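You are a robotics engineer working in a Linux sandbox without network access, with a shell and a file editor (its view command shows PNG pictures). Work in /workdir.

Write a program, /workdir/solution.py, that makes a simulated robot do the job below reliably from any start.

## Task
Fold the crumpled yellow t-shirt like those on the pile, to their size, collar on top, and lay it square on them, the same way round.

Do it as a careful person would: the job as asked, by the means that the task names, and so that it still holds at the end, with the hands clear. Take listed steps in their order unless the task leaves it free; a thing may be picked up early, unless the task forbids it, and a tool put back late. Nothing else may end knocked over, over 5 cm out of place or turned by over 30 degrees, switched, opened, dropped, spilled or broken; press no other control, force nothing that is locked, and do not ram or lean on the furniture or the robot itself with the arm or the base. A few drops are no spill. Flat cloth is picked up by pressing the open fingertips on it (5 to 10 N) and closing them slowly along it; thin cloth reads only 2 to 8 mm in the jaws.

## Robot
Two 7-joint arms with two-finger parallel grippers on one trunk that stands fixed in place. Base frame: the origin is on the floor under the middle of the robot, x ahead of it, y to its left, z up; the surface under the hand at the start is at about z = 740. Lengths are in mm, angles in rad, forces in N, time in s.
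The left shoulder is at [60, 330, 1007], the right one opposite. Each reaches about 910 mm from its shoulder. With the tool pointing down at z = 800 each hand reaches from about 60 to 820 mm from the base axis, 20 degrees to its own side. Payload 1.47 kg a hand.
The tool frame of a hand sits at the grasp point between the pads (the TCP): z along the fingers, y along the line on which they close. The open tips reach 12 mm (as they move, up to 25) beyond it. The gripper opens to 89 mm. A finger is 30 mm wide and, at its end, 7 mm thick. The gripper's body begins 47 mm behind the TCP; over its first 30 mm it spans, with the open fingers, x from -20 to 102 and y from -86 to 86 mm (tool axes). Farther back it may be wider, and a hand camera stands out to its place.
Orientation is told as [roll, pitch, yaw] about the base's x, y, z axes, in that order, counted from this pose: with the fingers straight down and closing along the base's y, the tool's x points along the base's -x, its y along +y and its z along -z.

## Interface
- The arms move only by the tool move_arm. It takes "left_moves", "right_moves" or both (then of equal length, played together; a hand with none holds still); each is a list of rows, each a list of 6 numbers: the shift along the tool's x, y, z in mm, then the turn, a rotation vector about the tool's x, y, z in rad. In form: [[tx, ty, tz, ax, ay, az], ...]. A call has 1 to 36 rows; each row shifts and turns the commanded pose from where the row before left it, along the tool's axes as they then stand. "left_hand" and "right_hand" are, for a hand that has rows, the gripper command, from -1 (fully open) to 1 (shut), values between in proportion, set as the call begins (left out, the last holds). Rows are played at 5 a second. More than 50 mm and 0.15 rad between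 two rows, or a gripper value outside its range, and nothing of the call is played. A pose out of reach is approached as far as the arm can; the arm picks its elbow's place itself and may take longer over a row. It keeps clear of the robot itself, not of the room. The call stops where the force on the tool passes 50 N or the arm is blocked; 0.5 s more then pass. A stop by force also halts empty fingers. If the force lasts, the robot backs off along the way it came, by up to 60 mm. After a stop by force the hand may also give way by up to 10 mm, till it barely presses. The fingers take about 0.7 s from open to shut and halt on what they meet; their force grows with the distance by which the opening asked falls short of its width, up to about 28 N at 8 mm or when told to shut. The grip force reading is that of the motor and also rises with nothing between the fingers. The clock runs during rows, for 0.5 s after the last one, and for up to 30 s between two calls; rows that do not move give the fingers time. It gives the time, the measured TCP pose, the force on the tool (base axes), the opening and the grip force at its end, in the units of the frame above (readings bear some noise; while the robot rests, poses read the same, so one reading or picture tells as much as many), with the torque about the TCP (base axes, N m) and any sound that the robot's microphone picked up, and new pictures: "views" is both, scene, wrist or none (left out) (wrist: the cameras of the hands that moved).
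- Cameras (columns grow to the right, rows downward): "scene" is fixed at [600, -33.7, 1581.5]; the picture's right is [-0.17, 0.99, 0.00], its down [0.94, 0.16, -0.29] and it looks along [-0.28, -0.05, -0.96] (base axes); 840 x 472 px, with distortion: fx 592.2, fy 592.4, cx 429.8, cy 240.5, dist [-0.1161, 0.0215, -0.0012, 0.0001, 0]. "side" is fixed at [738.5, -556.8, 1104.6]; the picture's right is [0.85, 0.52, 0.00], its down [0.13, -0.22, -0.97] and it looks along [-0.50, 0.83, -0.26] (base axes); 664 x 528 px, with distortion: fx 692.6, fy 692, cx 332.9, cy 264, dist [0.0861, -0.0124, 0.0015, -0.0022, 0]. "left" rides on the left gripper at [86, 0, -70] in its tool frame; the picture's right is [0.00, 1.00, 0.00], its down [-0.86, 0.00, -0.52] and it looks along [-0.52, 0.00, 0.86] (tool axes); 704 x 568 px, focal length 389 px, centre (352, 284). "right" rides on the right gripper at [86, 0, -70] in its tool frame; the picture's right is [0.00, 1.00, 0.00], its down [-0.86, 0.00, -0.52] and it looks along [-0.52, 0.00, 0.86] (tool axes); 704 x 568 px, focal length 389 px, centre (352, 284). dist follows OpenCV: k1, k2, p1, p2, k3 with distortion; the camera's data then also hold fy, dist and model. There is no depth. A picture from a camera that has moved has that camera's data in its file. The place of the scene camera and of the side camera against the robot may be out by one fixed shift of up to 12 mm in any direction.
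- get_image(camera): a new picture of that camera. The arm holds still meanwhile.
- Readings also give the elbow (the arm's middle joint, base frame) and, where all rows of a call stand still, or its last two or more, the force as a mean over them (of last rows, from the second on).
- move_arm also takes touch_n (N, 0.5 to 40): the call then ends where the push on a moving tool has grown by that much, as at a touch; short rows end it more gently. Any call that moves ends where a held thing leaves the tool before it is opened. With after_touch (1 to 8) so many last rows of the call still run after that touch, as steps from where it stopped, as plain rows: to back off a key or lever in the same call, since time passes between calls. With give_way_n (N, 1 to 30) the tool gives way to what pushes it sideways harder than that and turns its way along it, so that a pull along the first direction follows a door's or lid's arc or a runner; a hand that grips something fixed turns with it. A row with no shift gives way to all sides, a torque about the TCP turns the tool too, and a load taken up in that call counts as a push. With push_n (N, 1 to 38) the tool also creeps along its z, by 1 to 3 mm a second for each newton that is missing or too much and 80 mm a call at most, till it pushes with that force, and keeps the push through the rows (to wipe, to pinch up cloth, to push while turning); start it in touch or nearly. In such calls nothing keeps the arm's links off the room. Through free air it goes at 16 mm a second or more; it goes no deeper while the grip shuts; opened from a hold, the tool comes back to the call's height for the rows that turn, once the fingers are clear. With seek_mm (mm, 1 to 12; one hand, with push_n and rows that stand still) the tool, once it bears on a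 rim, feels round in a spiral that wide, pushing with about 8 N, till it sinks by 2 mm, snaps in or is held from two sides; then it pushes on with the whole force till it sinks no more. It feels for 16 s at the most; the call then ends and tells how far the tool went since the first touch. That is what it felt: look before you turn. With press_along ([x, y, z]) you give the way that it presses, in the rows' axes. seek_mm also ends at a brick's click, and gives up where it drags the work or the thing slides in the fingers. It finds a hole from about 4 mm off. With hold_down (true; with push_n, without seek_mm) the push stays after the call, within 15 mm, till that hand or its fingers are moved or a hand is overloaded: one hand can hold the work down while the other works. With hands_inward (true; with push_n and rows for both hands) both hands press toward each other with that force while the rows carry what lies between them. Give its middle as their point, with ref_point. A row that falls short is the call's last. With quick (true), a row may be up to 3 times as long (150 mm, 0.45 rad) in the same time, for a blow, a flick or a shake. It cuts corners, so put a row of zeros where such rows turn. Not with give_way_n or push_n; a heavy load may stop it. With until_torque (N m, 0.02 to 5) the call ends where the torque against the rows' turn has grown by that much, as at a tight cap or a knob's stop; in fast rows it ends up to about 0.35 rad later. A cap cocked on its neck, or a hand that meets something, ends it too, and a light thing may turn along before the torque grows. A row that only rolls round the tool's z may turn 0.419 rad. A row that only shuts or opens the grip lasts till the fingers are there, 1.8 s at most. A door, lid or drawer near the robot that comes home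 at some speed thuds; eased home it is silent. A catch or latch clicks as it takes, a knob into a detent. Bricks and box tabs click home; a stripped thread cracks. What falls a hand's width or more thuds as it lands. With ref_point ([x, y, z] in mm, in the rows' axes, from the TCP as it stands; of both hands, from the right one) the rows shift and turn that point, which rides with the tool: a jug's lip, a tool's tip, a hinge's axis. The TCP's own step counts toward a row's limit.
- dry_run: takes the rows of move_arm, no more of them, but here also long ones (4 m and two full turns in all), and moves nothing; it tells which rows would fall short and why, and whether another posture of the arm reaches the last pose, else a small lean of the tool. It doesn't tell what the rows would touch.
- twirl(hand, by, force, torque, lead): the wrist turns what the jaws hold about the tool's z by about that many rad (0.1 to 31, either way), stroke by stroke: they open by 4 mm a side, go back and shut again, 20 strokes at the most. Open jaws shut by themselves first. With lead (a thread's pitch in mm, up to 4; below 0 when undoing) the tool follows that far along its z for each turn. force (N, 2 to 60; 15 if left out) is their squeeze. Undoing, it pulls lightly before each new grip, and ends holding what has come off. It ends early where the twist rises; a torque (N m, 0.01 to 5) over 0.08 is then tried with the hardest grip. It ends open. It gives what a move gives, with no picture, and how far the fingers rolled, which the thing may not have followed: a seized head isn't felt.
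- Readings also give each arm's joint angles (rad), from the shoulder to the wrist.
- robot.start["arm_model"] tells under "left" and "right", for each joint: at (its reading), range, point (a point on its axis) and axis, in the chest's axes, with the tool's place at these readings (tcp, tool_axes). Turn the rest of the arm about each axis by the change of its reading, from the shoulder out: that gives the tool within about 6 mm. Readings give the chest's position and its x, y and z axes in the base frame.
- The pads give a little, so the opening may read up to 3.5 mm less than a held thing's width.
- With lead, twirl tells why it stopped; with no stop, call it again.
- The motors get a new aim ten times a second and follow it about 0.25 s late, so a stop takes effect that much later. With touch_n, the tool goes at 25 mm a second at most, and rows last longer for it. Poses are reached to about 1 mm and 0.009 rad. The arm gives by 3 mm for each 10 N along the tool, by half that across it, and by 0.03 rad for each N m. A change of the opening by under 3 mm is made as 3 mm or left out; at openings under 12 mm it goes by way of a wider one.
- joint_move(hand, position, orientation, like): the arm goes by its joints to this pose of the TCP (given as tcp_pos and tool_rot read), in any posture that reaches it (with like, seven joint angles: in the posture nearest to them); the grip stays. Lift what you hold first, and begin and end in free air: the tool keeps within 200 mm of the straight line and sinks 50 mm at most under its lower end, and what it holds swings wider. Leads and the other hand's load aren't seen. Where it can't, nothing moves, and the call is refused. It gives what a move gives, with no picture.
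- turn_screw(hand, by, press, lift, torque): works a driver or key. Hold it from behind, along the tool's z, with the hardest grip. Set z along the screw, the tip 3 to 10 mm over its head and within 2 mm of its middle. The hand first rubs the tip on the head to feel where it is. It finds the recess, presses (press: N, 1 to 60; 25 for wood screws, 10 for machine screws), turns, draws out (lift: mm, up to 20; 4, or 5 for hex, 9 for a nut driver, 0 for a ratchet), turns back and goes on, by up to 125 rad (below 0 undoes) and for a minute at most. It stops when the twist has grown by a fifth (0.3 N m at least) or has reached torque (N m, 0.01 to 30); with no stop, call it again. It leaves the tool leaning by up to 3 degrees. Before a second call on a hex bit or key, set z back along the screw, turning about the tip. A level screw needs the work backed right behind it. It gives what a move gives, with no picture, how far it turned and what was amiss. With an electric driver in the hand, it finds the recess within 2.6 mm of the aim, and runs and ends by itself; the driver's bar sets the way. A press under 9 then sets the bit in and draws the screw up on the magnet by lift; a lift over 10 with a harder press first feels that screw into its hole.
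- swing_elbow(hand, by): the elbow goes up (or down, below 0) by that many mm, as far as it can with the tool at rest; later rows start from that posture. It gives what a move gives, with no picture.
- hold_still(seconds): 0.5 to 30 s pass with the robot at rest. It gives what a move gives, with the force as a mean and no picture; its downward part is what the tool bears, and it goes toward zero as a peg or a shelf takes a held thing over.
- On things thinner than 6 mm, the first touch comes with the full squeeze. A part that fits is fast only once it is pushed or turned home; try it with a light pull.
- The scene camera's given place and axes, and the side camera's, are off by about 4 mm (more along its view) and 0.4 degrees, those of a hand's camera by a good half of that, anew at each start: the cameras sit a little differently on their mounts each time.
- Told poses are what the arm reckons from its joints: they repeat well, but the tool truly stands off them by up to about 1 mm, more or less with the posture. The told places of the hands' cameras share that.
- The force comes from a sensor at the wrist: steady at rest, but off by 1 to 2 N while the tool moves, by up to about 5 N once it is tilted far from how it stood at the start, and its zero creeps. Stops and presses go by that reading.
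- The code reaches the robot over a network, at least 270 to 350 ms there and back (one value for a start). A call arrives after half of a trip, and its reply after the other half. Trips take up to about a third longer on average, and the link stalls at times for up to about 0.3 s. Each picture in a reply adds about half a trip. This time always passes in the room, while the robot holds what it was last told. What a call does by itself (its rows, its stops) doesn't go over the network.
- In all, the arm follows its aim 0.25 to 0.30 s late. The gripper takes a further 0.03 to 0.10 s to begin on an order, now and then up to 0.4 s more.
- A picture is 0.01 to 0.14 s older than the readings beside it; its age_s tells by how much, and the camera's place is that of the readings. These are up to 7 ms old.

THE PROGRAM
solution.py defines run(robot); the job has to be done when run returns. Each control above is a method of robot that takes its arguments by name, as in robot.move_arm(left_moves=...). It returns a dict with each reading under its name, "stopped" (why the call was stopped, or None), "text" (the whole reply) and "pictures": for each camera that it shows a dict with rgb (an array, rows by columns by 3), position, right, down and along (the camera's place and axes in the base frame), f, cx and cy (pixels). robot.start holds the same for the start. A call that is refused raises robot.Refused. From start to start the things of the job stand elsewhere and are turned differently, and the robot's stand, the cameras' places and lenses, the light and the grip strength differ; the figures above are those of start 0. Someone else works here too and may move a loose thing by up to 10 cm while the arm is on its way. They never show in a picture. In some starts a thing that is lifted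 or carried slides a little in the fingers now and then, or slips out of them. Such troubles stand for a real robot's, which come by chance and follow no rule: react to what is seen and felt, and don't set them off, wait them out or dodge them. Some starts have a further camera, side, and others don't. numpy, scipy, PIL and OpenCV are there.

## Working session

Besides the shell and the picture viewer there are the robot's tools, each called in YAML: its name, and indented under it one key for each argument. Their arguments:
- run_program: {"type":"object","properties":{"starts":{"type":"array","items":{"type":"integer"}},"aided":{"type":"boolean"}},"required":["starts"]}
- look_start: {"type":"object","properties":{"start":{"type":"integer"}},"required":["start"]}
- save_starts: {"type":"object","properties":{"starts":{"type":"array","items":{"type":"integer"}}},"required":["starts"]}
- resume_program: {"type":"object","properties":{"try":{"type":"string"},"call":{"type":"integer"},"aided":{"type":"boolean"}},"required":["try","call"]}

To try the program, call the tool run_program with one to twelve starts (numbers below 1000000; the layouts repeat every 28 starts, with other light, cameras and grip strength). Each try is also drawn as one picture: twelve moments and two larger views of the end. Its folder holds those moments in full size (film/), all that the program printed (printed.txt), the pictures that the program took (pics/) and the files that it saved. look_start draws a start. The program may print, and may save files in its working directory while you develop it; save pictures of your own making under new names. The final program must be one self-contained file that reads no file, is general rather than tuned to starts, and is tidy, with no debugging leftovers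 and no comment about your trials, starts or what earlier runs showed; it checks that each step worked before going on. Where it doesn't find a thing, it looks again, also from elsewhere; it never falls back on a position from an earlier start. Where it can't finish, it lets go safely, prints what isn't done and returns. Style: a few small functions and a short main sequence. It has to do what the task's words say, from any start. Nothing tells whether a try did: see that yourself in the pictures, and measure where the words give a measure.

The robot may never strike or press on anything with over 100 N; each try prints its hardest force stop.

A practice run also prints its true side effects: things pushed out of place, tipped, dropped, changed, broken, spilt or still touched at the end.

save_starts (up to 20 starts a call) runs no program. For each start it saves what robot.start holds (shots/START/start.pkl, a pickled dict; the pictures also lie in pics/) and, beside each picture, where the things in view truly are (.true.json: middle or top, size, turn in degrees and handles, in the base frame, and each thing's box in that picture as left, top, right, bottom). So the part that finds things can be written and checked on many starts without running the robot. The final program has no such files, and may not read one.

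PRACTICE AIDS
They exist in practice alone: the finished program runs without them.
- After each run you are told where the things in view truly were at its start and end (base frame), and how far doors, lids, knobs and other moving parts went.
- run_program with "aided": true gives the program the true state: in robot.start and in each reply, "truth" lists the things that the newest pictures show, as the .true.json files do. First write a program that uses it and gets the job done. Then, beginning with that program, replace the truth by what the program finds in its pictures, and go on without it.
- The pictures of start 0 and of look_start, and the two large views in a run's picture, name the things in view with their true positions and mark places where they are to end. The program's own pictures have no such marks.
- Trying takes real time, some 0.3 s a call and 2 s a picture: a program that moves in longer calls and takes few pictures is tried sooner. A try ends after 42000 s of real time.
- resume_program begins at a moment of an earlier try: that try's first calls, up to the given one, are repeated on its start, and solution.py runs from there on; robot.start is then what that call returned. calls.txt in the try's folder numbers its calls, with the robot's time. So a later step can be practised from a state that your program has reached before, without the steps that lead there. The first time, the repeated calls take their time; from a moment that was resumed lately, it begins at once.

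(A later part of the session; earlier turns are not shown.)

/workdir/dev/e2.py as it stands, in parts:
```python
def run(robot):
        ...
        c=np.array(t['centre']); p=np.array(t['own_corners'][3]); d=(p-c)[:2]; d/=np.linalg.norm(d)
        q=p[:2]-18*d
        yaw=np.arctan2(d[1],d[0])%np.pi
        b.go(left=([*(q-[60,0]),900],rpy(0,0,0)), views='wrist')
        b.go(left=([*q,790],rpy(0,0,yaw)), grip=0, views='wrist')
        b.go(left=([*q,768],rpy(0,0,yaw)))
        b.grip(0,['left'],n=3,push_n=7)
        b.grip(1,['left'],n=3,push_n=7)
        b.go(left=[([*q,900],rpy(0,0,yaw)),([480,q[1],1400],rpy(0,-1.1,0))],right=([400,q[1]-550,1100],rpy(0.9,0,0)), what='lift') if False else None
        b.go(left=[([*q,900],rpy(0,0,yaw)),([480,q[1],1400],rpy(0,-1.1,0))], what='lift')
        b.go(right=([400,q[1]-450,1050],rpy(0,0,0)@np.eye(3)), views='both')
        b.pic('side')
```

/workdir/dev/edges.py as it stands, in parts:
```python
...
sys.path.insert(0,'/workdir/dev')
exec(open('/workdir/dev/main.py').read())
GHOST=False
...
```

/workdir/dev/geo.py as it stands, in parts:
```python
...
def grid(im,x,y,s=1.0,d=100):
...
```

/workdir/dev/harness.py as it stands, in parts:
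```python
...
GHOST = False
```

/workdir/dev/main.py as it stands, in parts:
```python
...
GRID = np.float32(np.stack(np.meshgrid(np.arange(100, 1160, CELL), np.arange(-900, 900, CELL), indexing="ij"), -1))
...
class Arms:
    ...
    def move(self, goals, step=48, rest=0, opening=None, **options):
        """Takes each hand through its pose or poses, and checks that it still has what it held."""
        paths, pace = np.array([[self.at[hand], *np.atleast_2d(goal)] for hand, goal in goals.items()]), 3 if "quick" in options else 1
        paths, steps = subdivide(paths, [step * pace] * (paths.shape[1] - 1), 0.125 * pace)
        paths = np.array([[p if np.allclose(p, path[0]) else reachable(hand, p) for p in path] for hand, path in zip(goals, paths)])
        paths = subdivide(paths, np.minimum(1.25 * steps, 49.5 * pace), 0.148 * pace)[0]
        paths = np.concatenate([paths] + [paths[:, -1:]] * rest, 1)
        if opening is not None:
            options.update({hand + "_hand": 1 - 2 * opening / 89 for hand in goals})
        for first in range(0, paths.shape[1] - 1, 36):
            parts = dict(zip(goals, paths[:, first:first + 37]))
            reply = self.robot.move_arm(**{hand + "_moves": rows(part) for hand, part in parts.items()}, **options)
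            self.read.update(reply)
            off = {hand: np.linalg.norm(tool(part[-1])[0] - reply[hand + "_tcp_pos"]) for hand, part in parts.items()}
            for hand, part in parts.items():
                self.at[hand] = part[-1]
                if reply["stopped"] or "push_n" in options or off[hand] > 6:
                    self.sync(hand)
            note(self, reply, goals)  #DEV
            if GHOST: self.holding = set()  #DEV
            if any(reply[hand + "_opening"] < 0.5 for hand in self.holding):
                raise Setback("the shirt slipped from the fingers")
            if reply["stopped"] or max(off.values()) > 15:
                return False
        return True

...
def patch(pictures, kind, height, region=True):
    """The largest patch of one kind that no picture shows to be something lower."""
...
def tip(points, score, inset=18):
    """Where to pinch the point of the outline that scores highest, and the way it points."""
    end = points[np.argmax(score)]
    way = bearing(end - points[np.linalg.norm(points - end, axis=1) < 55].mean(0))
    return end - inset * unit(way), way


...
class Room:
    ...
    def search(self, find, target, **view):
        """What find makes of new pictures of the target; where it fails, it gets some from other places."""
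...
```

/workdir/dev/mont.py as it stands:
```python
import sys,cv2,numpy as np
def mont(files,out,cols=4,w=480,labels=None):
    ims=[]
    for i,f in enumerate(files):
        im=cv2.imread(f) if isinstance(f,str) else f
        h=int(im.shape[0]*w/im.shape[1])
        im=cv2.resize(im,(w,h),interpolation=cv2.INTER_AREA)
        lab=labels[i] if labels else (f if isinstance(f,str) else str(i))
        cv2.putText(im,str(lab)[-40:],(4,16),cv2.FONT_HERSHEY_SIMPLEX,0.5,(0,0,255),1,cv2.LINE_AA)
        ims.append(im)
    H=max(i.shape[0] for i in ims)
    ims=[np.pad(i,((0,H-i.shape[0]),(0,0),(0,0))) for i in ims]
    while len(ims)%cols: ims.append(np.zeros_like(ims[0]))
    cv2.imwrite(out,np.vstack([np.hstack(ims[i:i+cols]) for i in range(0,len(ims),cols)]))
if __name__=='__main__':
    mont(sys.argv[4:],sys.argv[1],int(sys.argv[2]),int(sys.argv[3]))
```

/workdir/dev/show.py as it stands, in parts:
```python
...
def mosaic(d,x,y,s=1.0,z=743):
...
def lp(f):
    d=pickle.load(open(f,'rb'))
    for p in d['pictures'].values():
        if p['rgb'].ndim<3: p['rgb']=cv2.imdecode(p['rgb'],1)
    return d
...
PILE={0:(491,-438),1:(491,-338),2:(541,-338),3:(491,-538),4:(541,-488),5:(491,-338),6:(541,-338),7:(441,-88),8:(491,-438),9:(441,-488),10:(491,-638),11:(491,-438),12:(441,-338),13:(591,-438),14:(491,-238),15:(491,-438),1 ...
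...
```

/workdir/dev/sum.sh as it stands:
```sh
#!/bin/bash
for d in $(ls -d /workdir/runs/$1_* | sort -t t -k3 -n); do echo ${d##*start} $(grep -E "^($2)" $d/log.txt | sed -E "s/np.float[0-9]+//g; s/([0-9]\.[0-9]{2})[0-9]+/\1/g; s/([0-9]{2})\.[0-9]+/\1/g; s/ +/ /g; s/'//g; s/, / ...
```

View /tmp/a.png

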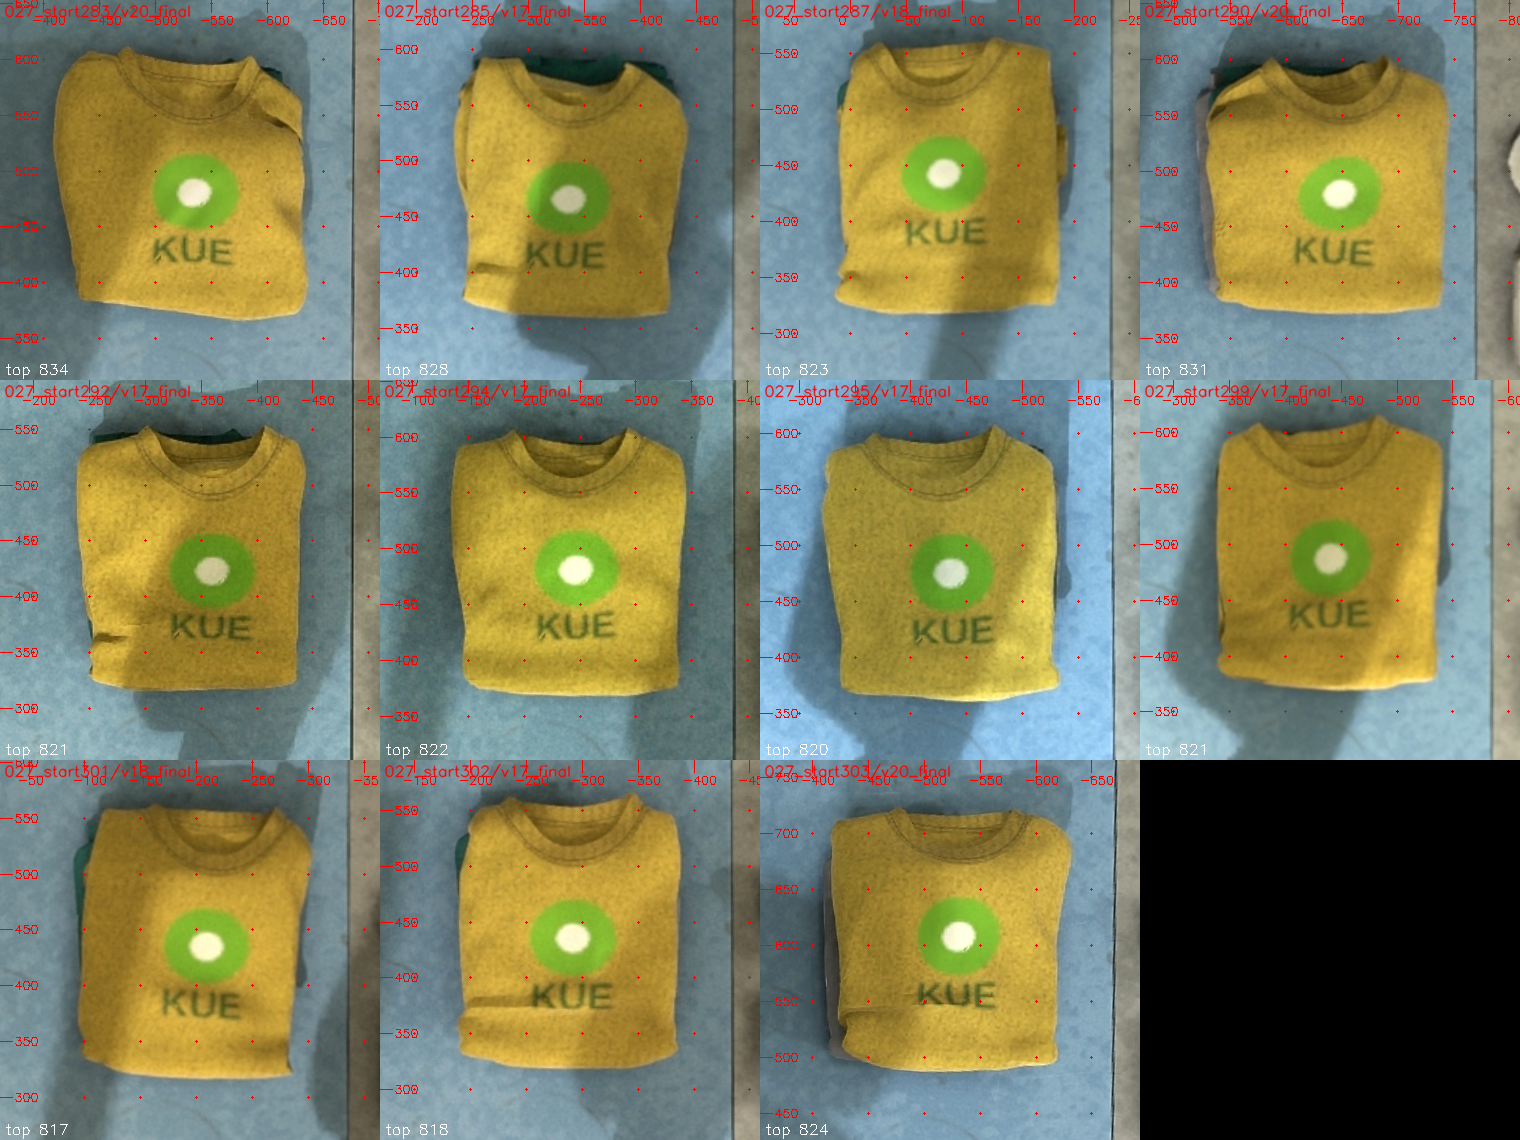

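```bash
cd /workdir && ls runs/027_start306 runs/027_start283 | tr '\n' ' '; grep -v truth runs/027_start306/log.txt | sed -E 's/J\[[^]]*\]//g' | sed -n 12,36p | cut -c1-220; python3 dev/show.py /tmp/a.png 3 500 runs/027_start306/v0[234]*.pkl runs/027_start283/v0*open_out.pkl runs/027_start290/v06_open_out.pkl
```

```text
runs/027_start283: calls.txt film film.png log.txt pics printed.txt solution.py v01_init.pkl v02_take_sleeves.pkl v03_take_sleeves.pkl v04_open_out.pkl v05_top.pkl v06_open_out.pkl v07_over.pkl v08_fold_sides.pkl v09_over.pkl v10_fold_sides.pkl v11_half.pkl v12_find_pile.pkl v13_slid.pkl v14_find_pile.pkl v15_stack.pkl v16_spine.pkl v17_on.pkl v18_inspect_pile.pkl v19_slid.pkl v20_final.pkl v21_end.pkl  runs/027_start306: calls.txt film film.png log.txt pics printed.txt solution.py v01_init.pkl v02_take_sleeves.pkl v03_take_sleeves.pkl v04_open_out.pkl [13] take_sleeves.pinch t=24.3 | l [639, 109, 741] [0.95, -0.0, -0.0] F[-0.4, 0.5, 6.3] o40.0 
[14] take_sleeves.pinch t=25.8 | l [640, 109, 742] [0.94, -0.0, -0.0] F[-0.3, 0.4, 6.4] o3.6 
[15] take_sleeves t=30.3 | l [426, -130, 1340] [0.1, 1.02, -0.01] F[0.2, 0.3, -0.7] o3.6 
[16] take_sleeves t=35.2 | l [888, 186, 1110] [0.2, 0.97, -0.04] F[0.1, 0.5, -0.5] o3.6 
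[17] take_sleeves.look.go t=38.7 | r [652, -203, 1177] [1.57, 0.63, -0.12] F[-0.7, 0.9, 0.5] o88.7 
[19] take_sleeves.go t=41.9 | r [621, -93, 882] [1.18, 0.25, 0.0] F[0.2, 0.3, -0.2] o88.7 
[20] take_sleeves.pinch.go t=43.8 | r [661, 37, 832] [1.18, 0.25, 0.0] F[-0.1, 0.1, -0.2] o40.0 
[21] take_sleeves.pinch t=45.8 | r [661, 37, 752] [1.18, 0.25, 0.0] F[0.2, 0.1, 0.5] o40.0 
[22] take_sleeves.pinch t=47.3 | r [663, 37, 747] [1.18, 0.25, -0.0] F[-0.2, -0.1, 4.1] o40.0 
[23] take_sleeves.pinch t=48.6 | r [663, 39, 747] [1.18, 0.26, -0.0] F[-1.0, 0.1, 5.3] o3.6 
[24] lay_out t=53.5 | l [686, 179, 1115] [1.57, -0.06, -0.23] F[0.0, 0.1, 0.0] o3.6  | r [686, -89, 1115] [1.57, 0.11, -0.3] F[0.2, -0.1, 0.2] o3.6 
[25] lay_out t=59.7 | l [686, 309, 1115] [1.57, -0.06, -0.23] F[0.3, -2.6, -0.4] o3.6  | r [686, -219, 1115] [1.57, 0.11, -0.3] F[0.3, 3.0, 0.0] o3.6 
width 523.8
[26] lay_out t=64.8 | l [426, 307, 754] [1.57, 0.0, 0.0] F[0.0, -2.4, 0.5] o3.6  | r [426, -217, 754] [1.57, 0.0, 0.0] F[-0.1, 2.3, 1.4] o3.6 
[27] lay_out.release t=66.4 | l [426, 307, 754] [1.57, 0.0, 0.0] F[0.2, 0.1, 0.3] o29.5  | r [426, -217, 754] [1.57, 0.0, 0.0] F[0.2, -0.2, 0.3] o29.5 
[28] lay_out.release t=68.1 | l [426, 307, 859] [1.57, 0.0, 0.0] F[0.2, 0.1, -0.1] o29.5  | r [426, -217, 859] [1.57, 0.0, 0.0] F[0.3, -0.3, -0.3] o29.5 
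[29] open_out.look.go t=74.2 | l [563, 247, 1207] [-1.57, 0.34, 0.02] F[0.1, 0.0, 0.3] o88.7  | r [563, -160, 1207] [1.57, 0.35, -0.03] F[-0.2, 0.2, 0.4] o88.7 
body [157.12, -74.23, 0.15] 11.239999771118164
      ! setback the shirt didn't spread out
[32] release t=77.0 | l [563, 247, 1207] [-1.57, 0.34, 0.02] F[0.1, 0.3, 0.2] o30.1  | r [563, -160, 1207] [1.57, 0.35, -0.03] F[-0.1, 0.2, 0.1] o30.1 
[33] release t=79.3 | l [562, 262, 1309] [-1.57, 0.43, 0.34] F[0.1, 0.2, 0.3] o30.1  | r [562, -176, 1309] [1.57, 0.48, -0.31] F[-0.4, 0.9, 0.2] o29.5 
```

View /tmp/a.png

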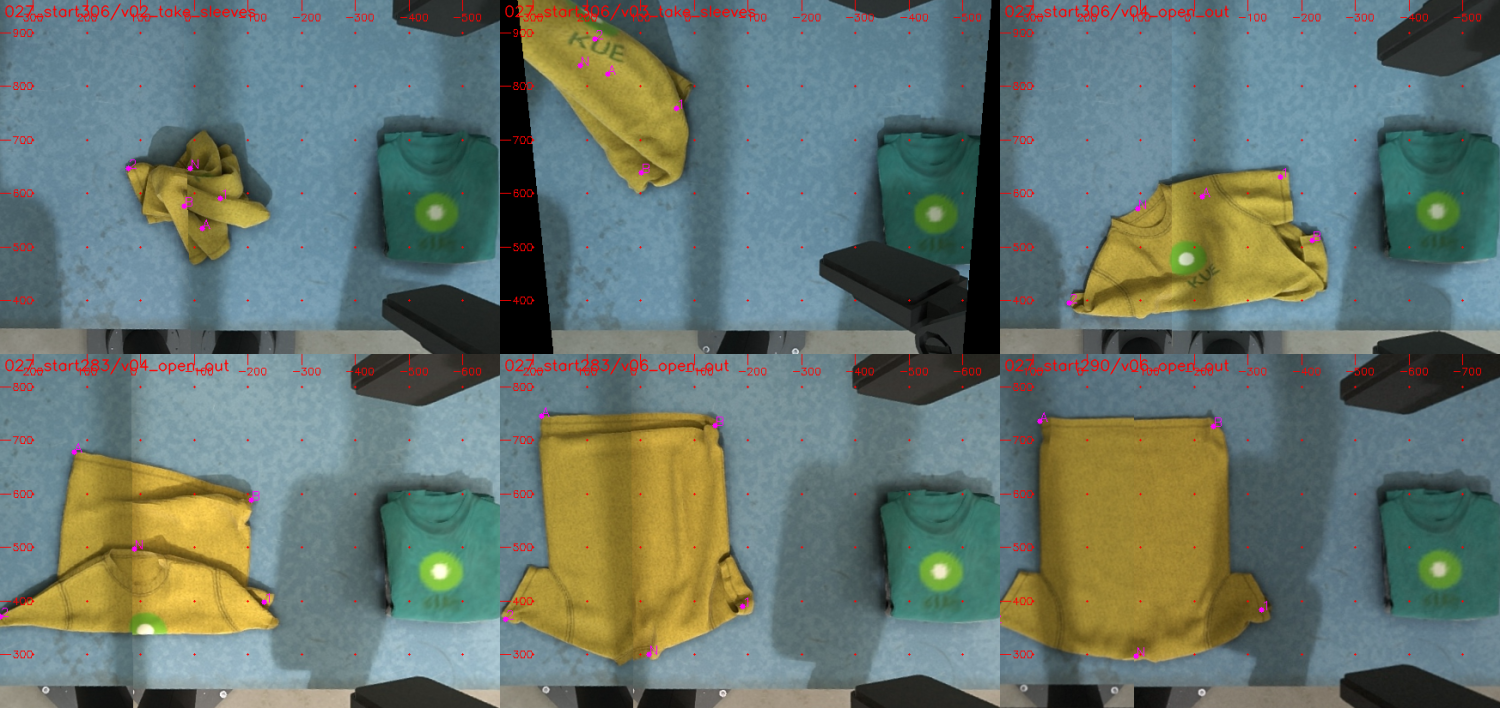

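```bash
cd /workdir && cat dev/show.py | head -50; ls runs/026_start0/ | tr '\n' ' '; dev/sum.sh 026 'width|lift|body' 260
```

```text
import sys,glob,os,re
sys.path.insert(0,'/workdir/dev')
from geo import *
from mont import mont
def mosaic(d,x,y,s=1.0,z=743):
    pics=[p for c,p in d['pictures'].items() if c in('left','right')]
    acc=None
    X,Y=np.meshgrid(np.arange(x[1],x[0],-s),np.arange(y[1],y[0],-s),indexing='ij')
    best=np.full(X.shape,-1e9); out=np.zeros(X.shape+(3,),np.uint8)
    for p in pics:
        uv=project(p,np.stack([X,Y,np.full_like(X,z)],-1)).astype(np.float32)
        im=cv2.remap(p['rgb'],uv[...,0],uv[...,1],cv2.INTER_LINEAR)
        ok=(uv[...,0]>0)&(uv[...,0]<703)&(uv[...,1]>0)&(uv[...,1]<567)
        fing=(uv[...,1]>345)&(abs(uv[...,0]-352)>135)
        sc=np.where(ok,-np.hypot(X-p['position'][0],Y-p['position'][1])-2000*fing,-1e9)
        m=sc>best; out[m]=im[m]; best=np.maximum(best,sc)
    return out
def lp(f):
    d=pickle.load(open(f,'rb'))
    for p in d['pictures'].values():
        if p['rgb'].ndim<3: p['rgb']=cv2.imdecode(p['rgb'],1)
    return d
def panel(f,s=1.6):
    d=lp(f)
    if not any(c in d['pictures'] for c in('left','right')):
        return list(d['pictures'].values())[0]['rgb'][:,:,::-1].copy()
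    st=int(re.search(r'start(\d+)',f).group(1))%28
    px,py=PILE[st]; x=(px-290,px+370); y=(py-130,py+800)
    im=grid(mosaic(d,x,y,s),x,y,s)
    t=(d.get('truth') or {}).get('yellow')
    if t:
        for i,p in enumerate(t['own_corners']+[t['neck']]):
            c=(int((y[1]-p[1])/s),int((x[1]-p[0])/s)); cv2.circle(im,c,3,(255,0,255),-1); cv2.putText(im,'AB12N'[i],c,0,0.5,(255,0,255),1)
    return im[:,:,::-1].copy()
PILE={0:(491,-438),1:(491,-338),2:(541,-338),3:(491,-538),4:(541,-488),5:(491,-338),6:(541,-338),7:(441,-88),8:(491,-438),9:(441,-488),10:(491,-638),11:(491,-438),12:(441,-338),13:(591,-438),14:(491,-238),15:(491,-438),16:(541,-388),17:(441,-388),18:(491,-638),19:(491,-438),20:(491,-488),21:(441,-188),22:(441,-288),23:(591,-538),24:(441,-388),25:(491,-438),26:(591,-438),27:(641,-288)}
if __name__=='__main__':
    fs=sys.argv[4:]
    mont([panel(f) for f in fs],sys.argv[1],int(sys.argv[2]),int(sys.argv[3]),[f.replace('runs/','')[:-4] for f in fs])
calls.txt film film.png log.txt pics printed.txt solution.py v01_init.pkl v02_take_sleeves.pkl v03_take_sleeves.pkl v04_flat_look.pkl v05_flat_look.pkl v06_take_sleeves.pkl v07_take_sleeves.pkl v08_flat_look.pkl v09_take_sleeves.pkl v10_take_sleeves.pkl v11_flat_look.pkl 0 width 504 body [164,73,-0.18] 3.26 lift 0 body [267,42,0.01] 3.24 width 541 body [107,-30,0.13] 12 width 512 body [105,149,-0.23] 11
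1 width 526 body [204,81,-0.1] 3.01 lift 1 body [265,74,0.0] 2.57 width 539 body [117,-9.74,0.15] 12 width 505 body [121,147,-0.2] 11
2 width 492 body [207,68,-0.13] 3.89 lift 2 body [262,64,0.01] 2.53 width 502 body [67,-103,0.28] 13 width 473 body [83,117,-0.05] 11
4 width 511 body [224,24,-0.03] 3.21 lift 3 body [265,57,-0.02] 3.48 width 517 body [129,42,0.13] 12 width 546 body [161,136,-0.36] 12
5 width 494 body [197,88,-0.2] 5.76 lift 4 body [260,88,-0.03] 2.78 width 538 body [125,-18,0.19] 11 width 522 body [137,175,-0.27] 11
6 width 516 body [215,42,-0.04] 3.15 lift 5 body [265,51,0.01] 3.36 width 525 body [136,30,0.05] 11 width 492 body [115,130,-0.3] 10
8 width 495 body [207,76,-0.22] 4.09 lift 0 body [259,64,-0.03] 2.71 width 491 body [112,90,-0.49] 12 width 462 body [107,62,0.08] 13
9 width 526 body [211,36,-0.03] 5.25 lift 1 body [265,55,-0.02] 4.78 width 506 body [117,23,-0.06] 14 width 491 body [115,126,-0.07] 12
11 width 505 body [160,98,-0.26] 4.26 lift 2 body [275,28,0.04] 3.76 width 502 body [153,-201,0.74] 10 width 443 body [102,174,-0.41] 9.97
12 width 525 body [214,54,-0.02] 3.43 lift 3 body [264,62,-0.0] 3.21 width 550 body [118,66,-0.18] 12 width 551 body [135,39,0.21] 12
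16 width 501 body [208,77,-0.18] 5.30 lift 4 body [262,39,0.02] 2.98 width 458 body [152,125,-0.56] 10 width 501 body [118,92,-0.32] 13
17 width 493 body [158,87,-0.25] 3.75 lift 5 body [264,47,-0.03] 4.69 width 520 body [87,26,-0.05] 12 width 491 body [104,108,-0.11] 12
```

```bash
cd /workdir && cat > dev/tri.py <<'EOF'
import sys,glob
sys.path.insert(0,'/workdir/dev')
from show import *
exec(open('/workdir/dev/main.py').read().replace('if GHOST','if False'))
def log(*a): pass
fs=sys.argv[1:]; ims=[]
for f in fs:
    d=lp(f); pics=list(d['pictures'].values())
    st=int(re.search(r'start(\d+)',f).group(1))%28; px,py=PILE[st]
    mask=patch(pics,'shirt',4,GRID[...,1]>py-200); pts=GRID[mask]; c=np.array([0,(pts[:,1].min()+pts[:,1].max())/2])
    side=max((1,-1),key=lambda s:((pts-c)@(1,0.7*s)).max())
    free,_=tip(pts,pts@(1,0.7*side)); held,_=tip(pts,pts@(-0.5,-side))
    x=(px-200,px+260); y=(c[1]-330,c[1]+330); s=1.6
    im=grid(mosaic(d,x,y,s),x,y,s)
    t=d['truth']['yellow']
    P=lambda p:(int((y[1]-p[1])/s),int((x[1]-p[0])/s))
    for i,p in enumerate(t['own_corners']): cv2.circle(im,P(p),3,(255,0,255),-1); cv2.putText(im,'AB12N'[i],P(p),0,0.6,(255,0,255),2)
    for p in (free,held): cv2.circle(im,P(p),7,(0,0,255),2)
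    ims.append(im[:,:,::-1].copy())
mont(ims,'/tmp/a.png',5,310,[f.replace('runs/','')[4:17] for f in fs])
EOF
python3 dev/tri.py runs/027_start306/v04* $(for d in runs/026_start*; do ls $d/v*flat_look.pkl | tail -2; done)
```

```text
(no output)
```

View /tmp/a.png

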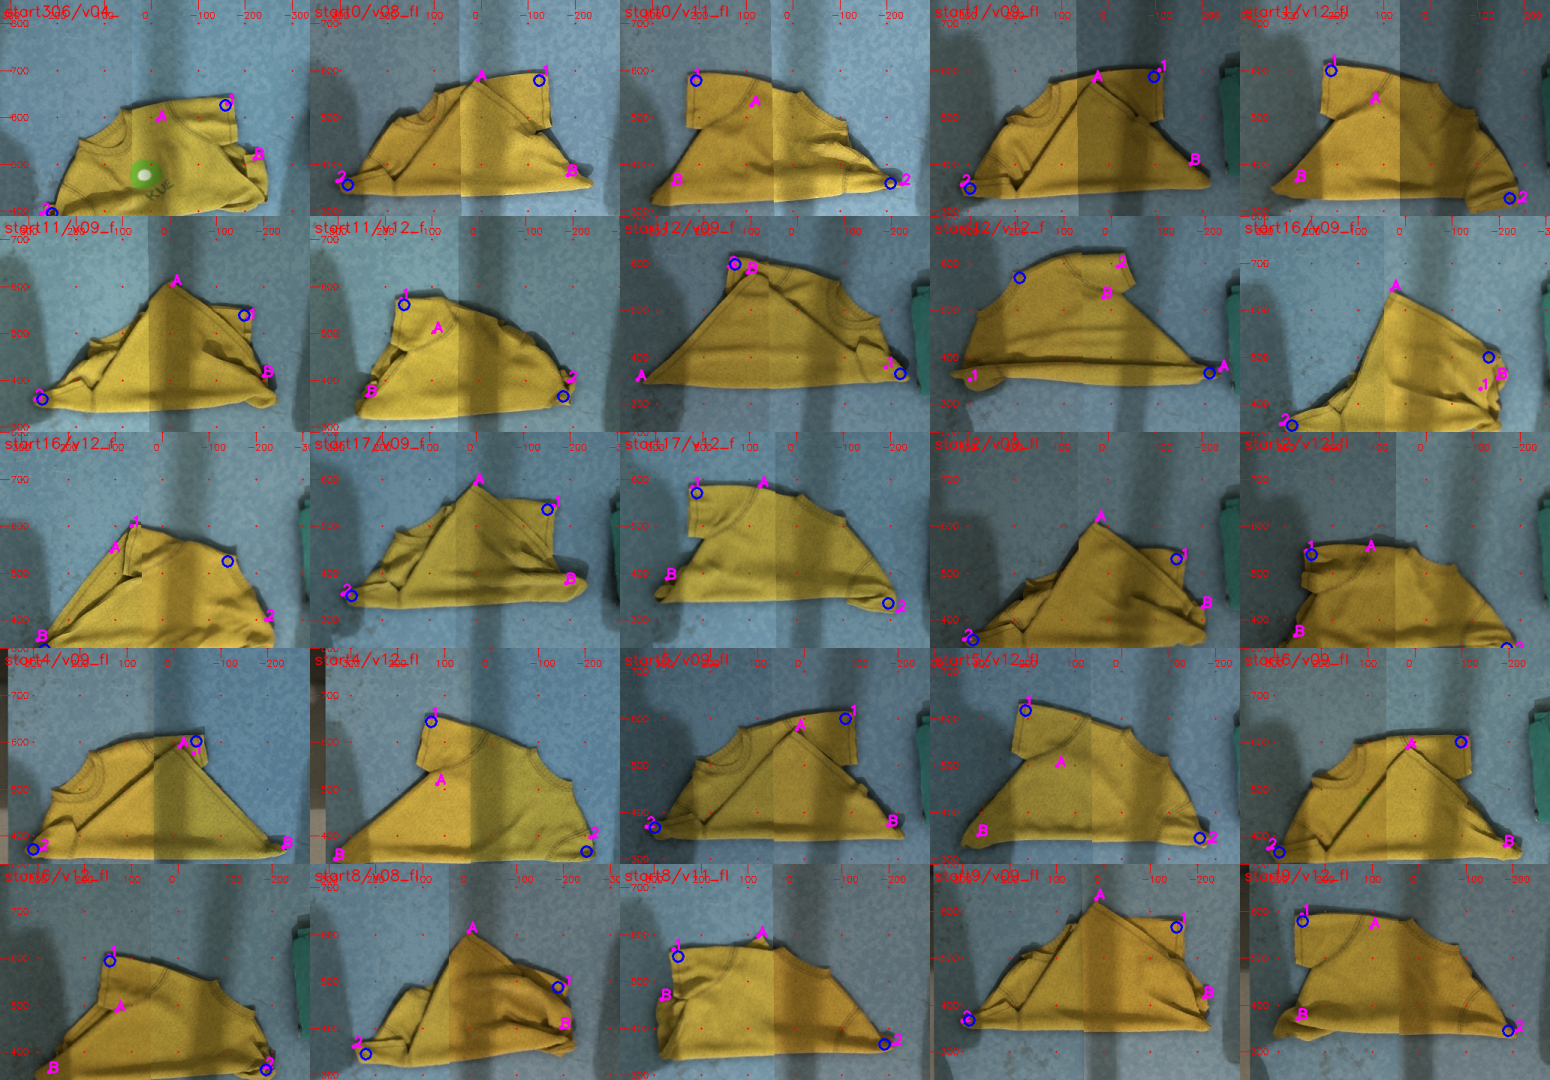

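```bash
cd /workdir && cat dev/side.py | head -30; cat dev/two.py | head -30; python3 dev/side.py /tmp/a.png 4 380 150 $(for s in 302 303 292 294; do ls runs/027_start$s/v*_spine.pkl runs/027_start$s/v*_on.pkl runs/027_start$s/v*_end.pkl 2>/dev/null; done); ls runs/027_start*/v*_end.pkl
```

```text
import sys
sys.path.insert(0,'/workdir/dev')
from show import *
# side.py OUT cols w half files : side camera cropped round the shirt (or hands)
out,cols,w,half=sys.argv[1],*map(int,sys.argv[2:5]); ims=[]
for f in sys.argv[5:]:
    d=lp(f); p=d['pictures']['side']; c=np.array(d['truth']['yellow']['centre'],float)
    if 'shoulders' in f or 'half' in f or 'over' in f: c=(d['pose']['left'][:3]+d['pose']['right'][:3])/2
    u,v=project(p,c); r=half*p['f']/((c-p['position'])@p['along'])
    M=np.array([[w/(2*r),0,w/2-u*w/(2*r)],[0,w/(2*r),w*.4-v*w/(2*r)]])
    ims.append(cv2.warpAffine(p['rgb'][:,:,::-1].copy(),M,(w,int(w*.8)),flags=cv2.INTER_CUBIC))
mont(ims,out,cols,w,[f.replace('runs/','').replace('start','')[:-4] for f in sys.argv[5:]])
import sys
sys.path.insert(0,'/workdir/dev')
from show import *
# two.py OUT cols w halfx halfy z files : mosaic centred on the shirt, at plane z
out,cols,w,hx,hy,z=sys.argv[1],*map(int,sys.argv[2:7]); ims=[]
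for f in sys.argv[7:]:
    d=lp(f); t=d['truth']['yellow']; P=np.array(t['own_corners']+[t['neck']]); c=[(P[:,0].max()+P[:,0].min())/2,t['centre'][1]]
    s=2*hy/w; x=(c[0]-hx,c[0]+hx); y=(c[1]-hy,c[1]+hy)
    im=mosaic(d,x,y,s,z); im=np.clip(im*(212/np.percentile(im[...,0],97)),0,255).astype(np.uint8); im=grid(im,x,y,s)
    cv2.putText(im,f"top {t['top_z']:.0f}",(5,im.shape[0]-6),0,0.5,(255,255,255),1); ims.append(im[:,:,::-1].copy())
mont(ims,out,cols,w,[f.replace('runs/','').replace('start','')[:-4] for f in sys.argv[7:]])
runs/027_start283/v21_end.pkl
runs/027_start285/v18_end.pkl
runs/027_start287/v19_end.pkl
runs/027_start290/v21_end.pkl
runs/027_start292/v18_end.pkl
runs/027_start294/v18_end.pkl
runs/027_start295/v18_end.pkl
runs/027_start299/v18_end.pkl
runs/027_start301/v19_end.pkl
runs/027_start302/v18_end.pkl
runs/027_start303/v21_end.pkl
```

View /tmp/a.png

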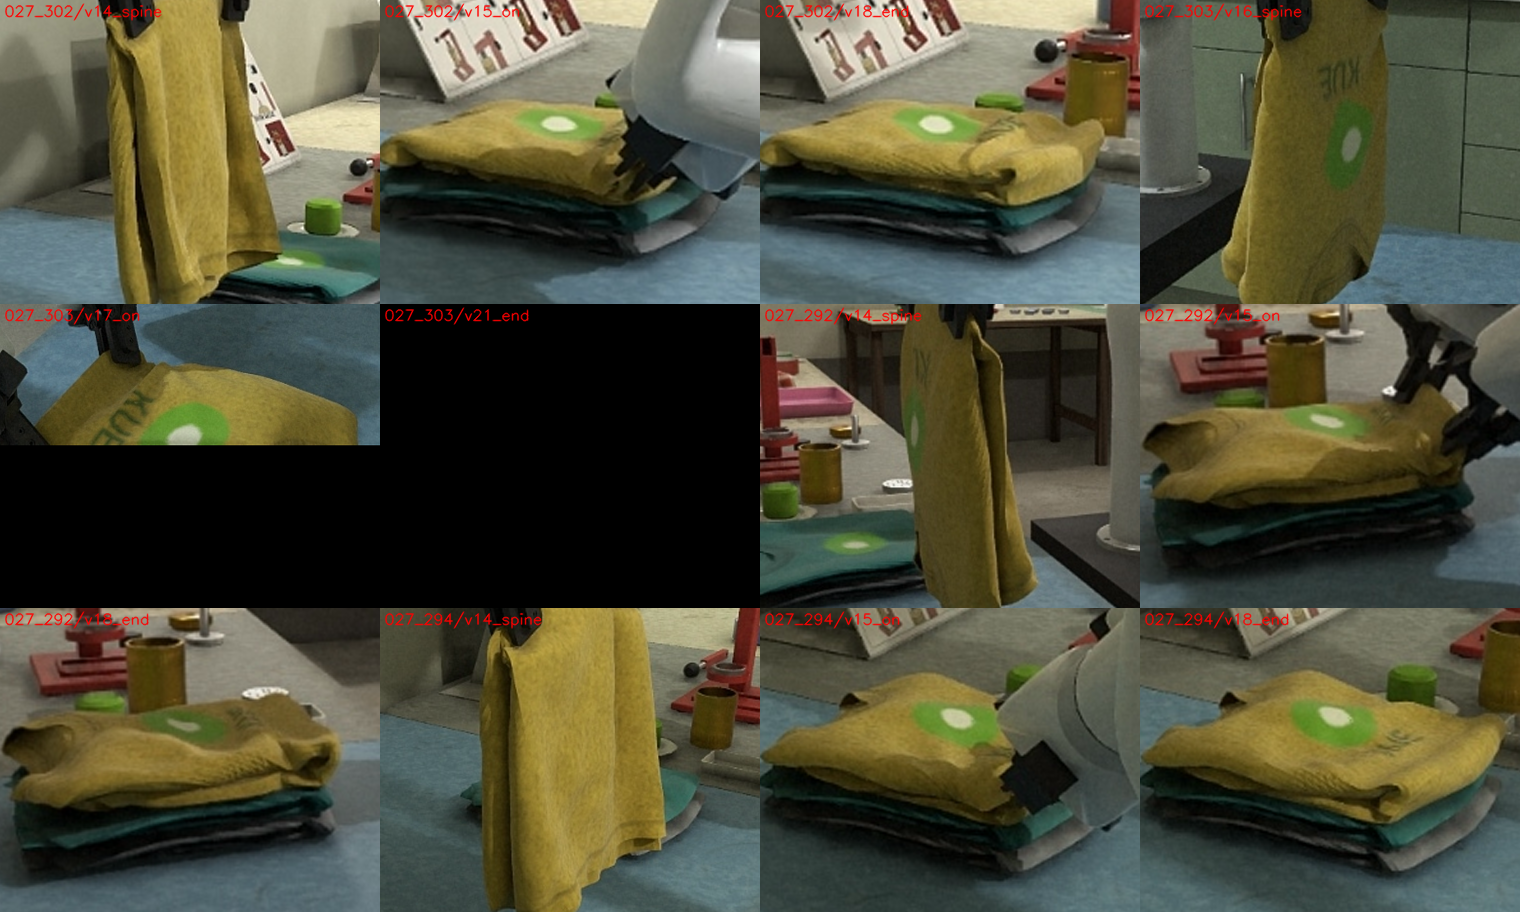

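```bash
cd /workdir && python3 dev/two.py /tmp/a.png 4 380 270 290 745 runs/027_start283/v06_open_out.pkl runs/027_start283/v08_fold_sides.pkl runs/027_start283/v10_fold_sides.pkl runs/027_start283/v15_stack.pkl runs/027_start287/v06_open_out.pkl runs/027_start287/v*_fold_sides.pkl runs/027_start290/v10_fold_sides.pkl runs/027_start290/v15_stack.pkl runs/027_start303/v06_open_out.pkl runs/027_start303/v10_fold_sides.pkl; dev/sum.sh 027 'edges' 400 | cut -c1-260; grep -E 'fold_half.pinch|stack.pinch' runs/027_start283/log.txt | sed -E 's/J\[[^]]*\]//g' | tail -8 | cut -c1-200
```

```text
283 edges [[105,107,105,106,106,102,95],[-103,-109,-111,-108,-102,-94,-83]] edges [[103,102,104,104,102,101,103],[-105,-108,-110,-112,-113,-113,-111]] edges [[107,111,117,121,123,123,119],[-105,-103,-103,-105,-103,-103,-103]]
285 edges [[101,99,98,99,98,97,89],[-96,-93,-90,-87,-86,-81,-75]] edges [[94,94,94,94,94,92,90],[-102,-102,-100,-100,-98,-96,-94]] edges [[91,91,95,101,103,103,99],[-91,-97,-99,-103,-109,-109,-99]]
287 edges [[98,99,103,108,107,104,94],[-90,-91,-92,-94,-97,-92,-82]] edges [[92,94,99,103,103,104,102],[-94,-96,-96,-97,-97,-96,-98]] edges [[100,95,97,98,98,99,92],[-101,-101,-102,-110,-111,-103,-98]]
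290 edges [[117,117,106,101,96,91,82],[-99,-102,-103,-103,-103,-97,-90]] edges [[107,109,111,109,106,102,104],[-109,-109,-109,-107,-108,-106,-106]] edges [[104,105,106,111,112,109,101],[-105,-106,-108,-110,-111,-113,-113]]
292 edges [[112,112,110,110,106,102,96],[-80,-80,-80,-80,-80,-76,-72]] edges [[98,100,100,99,97,99,99],[-92,-92,-92,-92,-93,-95,-97]] edges [[89,92,96,97,99,100,98],[-100,-100,-103,-101,-104,-108,-109]]
294 edges [[102,103,105,105,104,101,93],[-94,-92,-90,-90,-89,-84,-78]] edges [[98,98,98,99,98,97,96],[-100,-100,-98,-98,-97,-99,-98]] edges [[97,96,101,105,106,106,103],[-98,-98,-101,-101,-106,-108,-107]]
295 edges [[93,97,101,103,103,99,97],[-105,-99,-95,-89,-83,-77,-69]] edges [[101,103,102,102,101,99,98],[-99,-97,-96,-96,-97,-95,-94]] edges [[99,102,108,109,113,114,109],[-93,-96,-96,-99,-100,-98,-97]]
299 edges [[95,100,104,108,106,101,97],[-95,-92,-90,-88,-82,-77,-73]] edges [[91,92,94,95,94,97,97],[-99,-98,-98,-97,-96,-97,-97]] edges [[100,99,100,100,101,99,98],[-96,-95,-100,-101,-103,-106,-106]]
301 edges [[109,111,109,111,107,97,89],[-84,-84,-85,-83,-83,-81,-77]] edges [[91,94,96,97,96,99,100],[-99,-99,-97,-98,-97,-97,-98]] edges [[95,93,91,91,91,89,85],[-97,-101,-103,-105,-109,-115,-117]]
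302 edges [[102,103,105,104,101,98,92],[-91,-91,-88,-89,-86,-80,-75]] edges [[100,102,101,101,100,98,99],[-98,-97,-98,-97,-96,-97,-96]] edges [[98,94,95,97,96,96,90],[-98,-100,-101,-101,-104,-106,-105]]
303 edges [[117,110,109,109,109,102,98],[-98,-92,-88,-84,-80,-73,-61]] edges [[105,104,103,100,98,98,97],[-107,-106,-106,-105,-102,-103,-98]] edges [[101,103,101,103,105,107,107],[-95,-97,-97,-99,-103,-107,-111]]
306
[83] fold_half.pinch.go t=204.1 | l [744, 42, 836] [-1.56, 0.55, 0.0] F[0.1, 0.2, -0.6] o38.5  | r [745, -88, 836] [1.58, 0.55, 0.0] F[0.0, -0.3, 0.0] o37.7 
[84] fold_half.pinch t=206.2 | l [744, 42, 756] [-1.56, 0.55, 0.0] F[0.9, 0.0, 2.8] o38.5  | r [745, -88, 756] [1.58, 0.55, 0.0] F[-0.4, -0.3, 0.6] o37.7 
[85] fold_half.pinch t=207.7 | l [744, 43, 751] [-1.55, 0.55, -0.01] F[0.1, 0.9, 6.3] o38.7  | r [746, -85, 752] [1.58, 0.55, 0.0] F[-0.8, -1.2, 5.5] o38.0 
[86] fold_half.pinch t=210.2 | l [744, 41, 751] [-1.56, 0.55, 0.0] F[-0.5, 0.6, 7.3] o3.1  | r [746, -83, 753] [1.58, 0.55, -0.0] F[-0.5, -0.5, 7.0] o2.9 
[110] stack.pinch.go t=261.4 | l [532, 46, 834] [-1.58, 0.42, 0.0] F[0.2, 0.3, -0.9] o43.9  | r [530, -116, 829] [-1.58, -0.1, 0.0] F[0.0, 0.1, -0.2] o43.7 
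[111] stack.pinch t=262.8 | l [532, 46, 754] [-1.58, 0.42, 0.0] F[0.4, 0.2, 3.6] o43.9  | r [530, -116, 749] [-1.58, -0.1, 0.0] F[-0.1, 0.1, 0.4] o43.7 
[112] stack.pinch t=264.2 | l [532, 44, 751] [-1.57, 0.42, -0.01] F[0.2, 1.0, 6.3] o44.5  | r [531, -115, 746] [-1.58, -0.11, -0.0] F[-0.6, -0.4, 6.1] o43.9 
[113] stack.pinch t=265.7 | l [533, 44, 753] [-1.58, 0.42, -0.0] F[-0.9, 0.6, 8.7] o4.7  | r [531, -114, 748] [-1.58, -0.11, -0.0] F[-1.2, 0.6, 7.3] o7.3 
```

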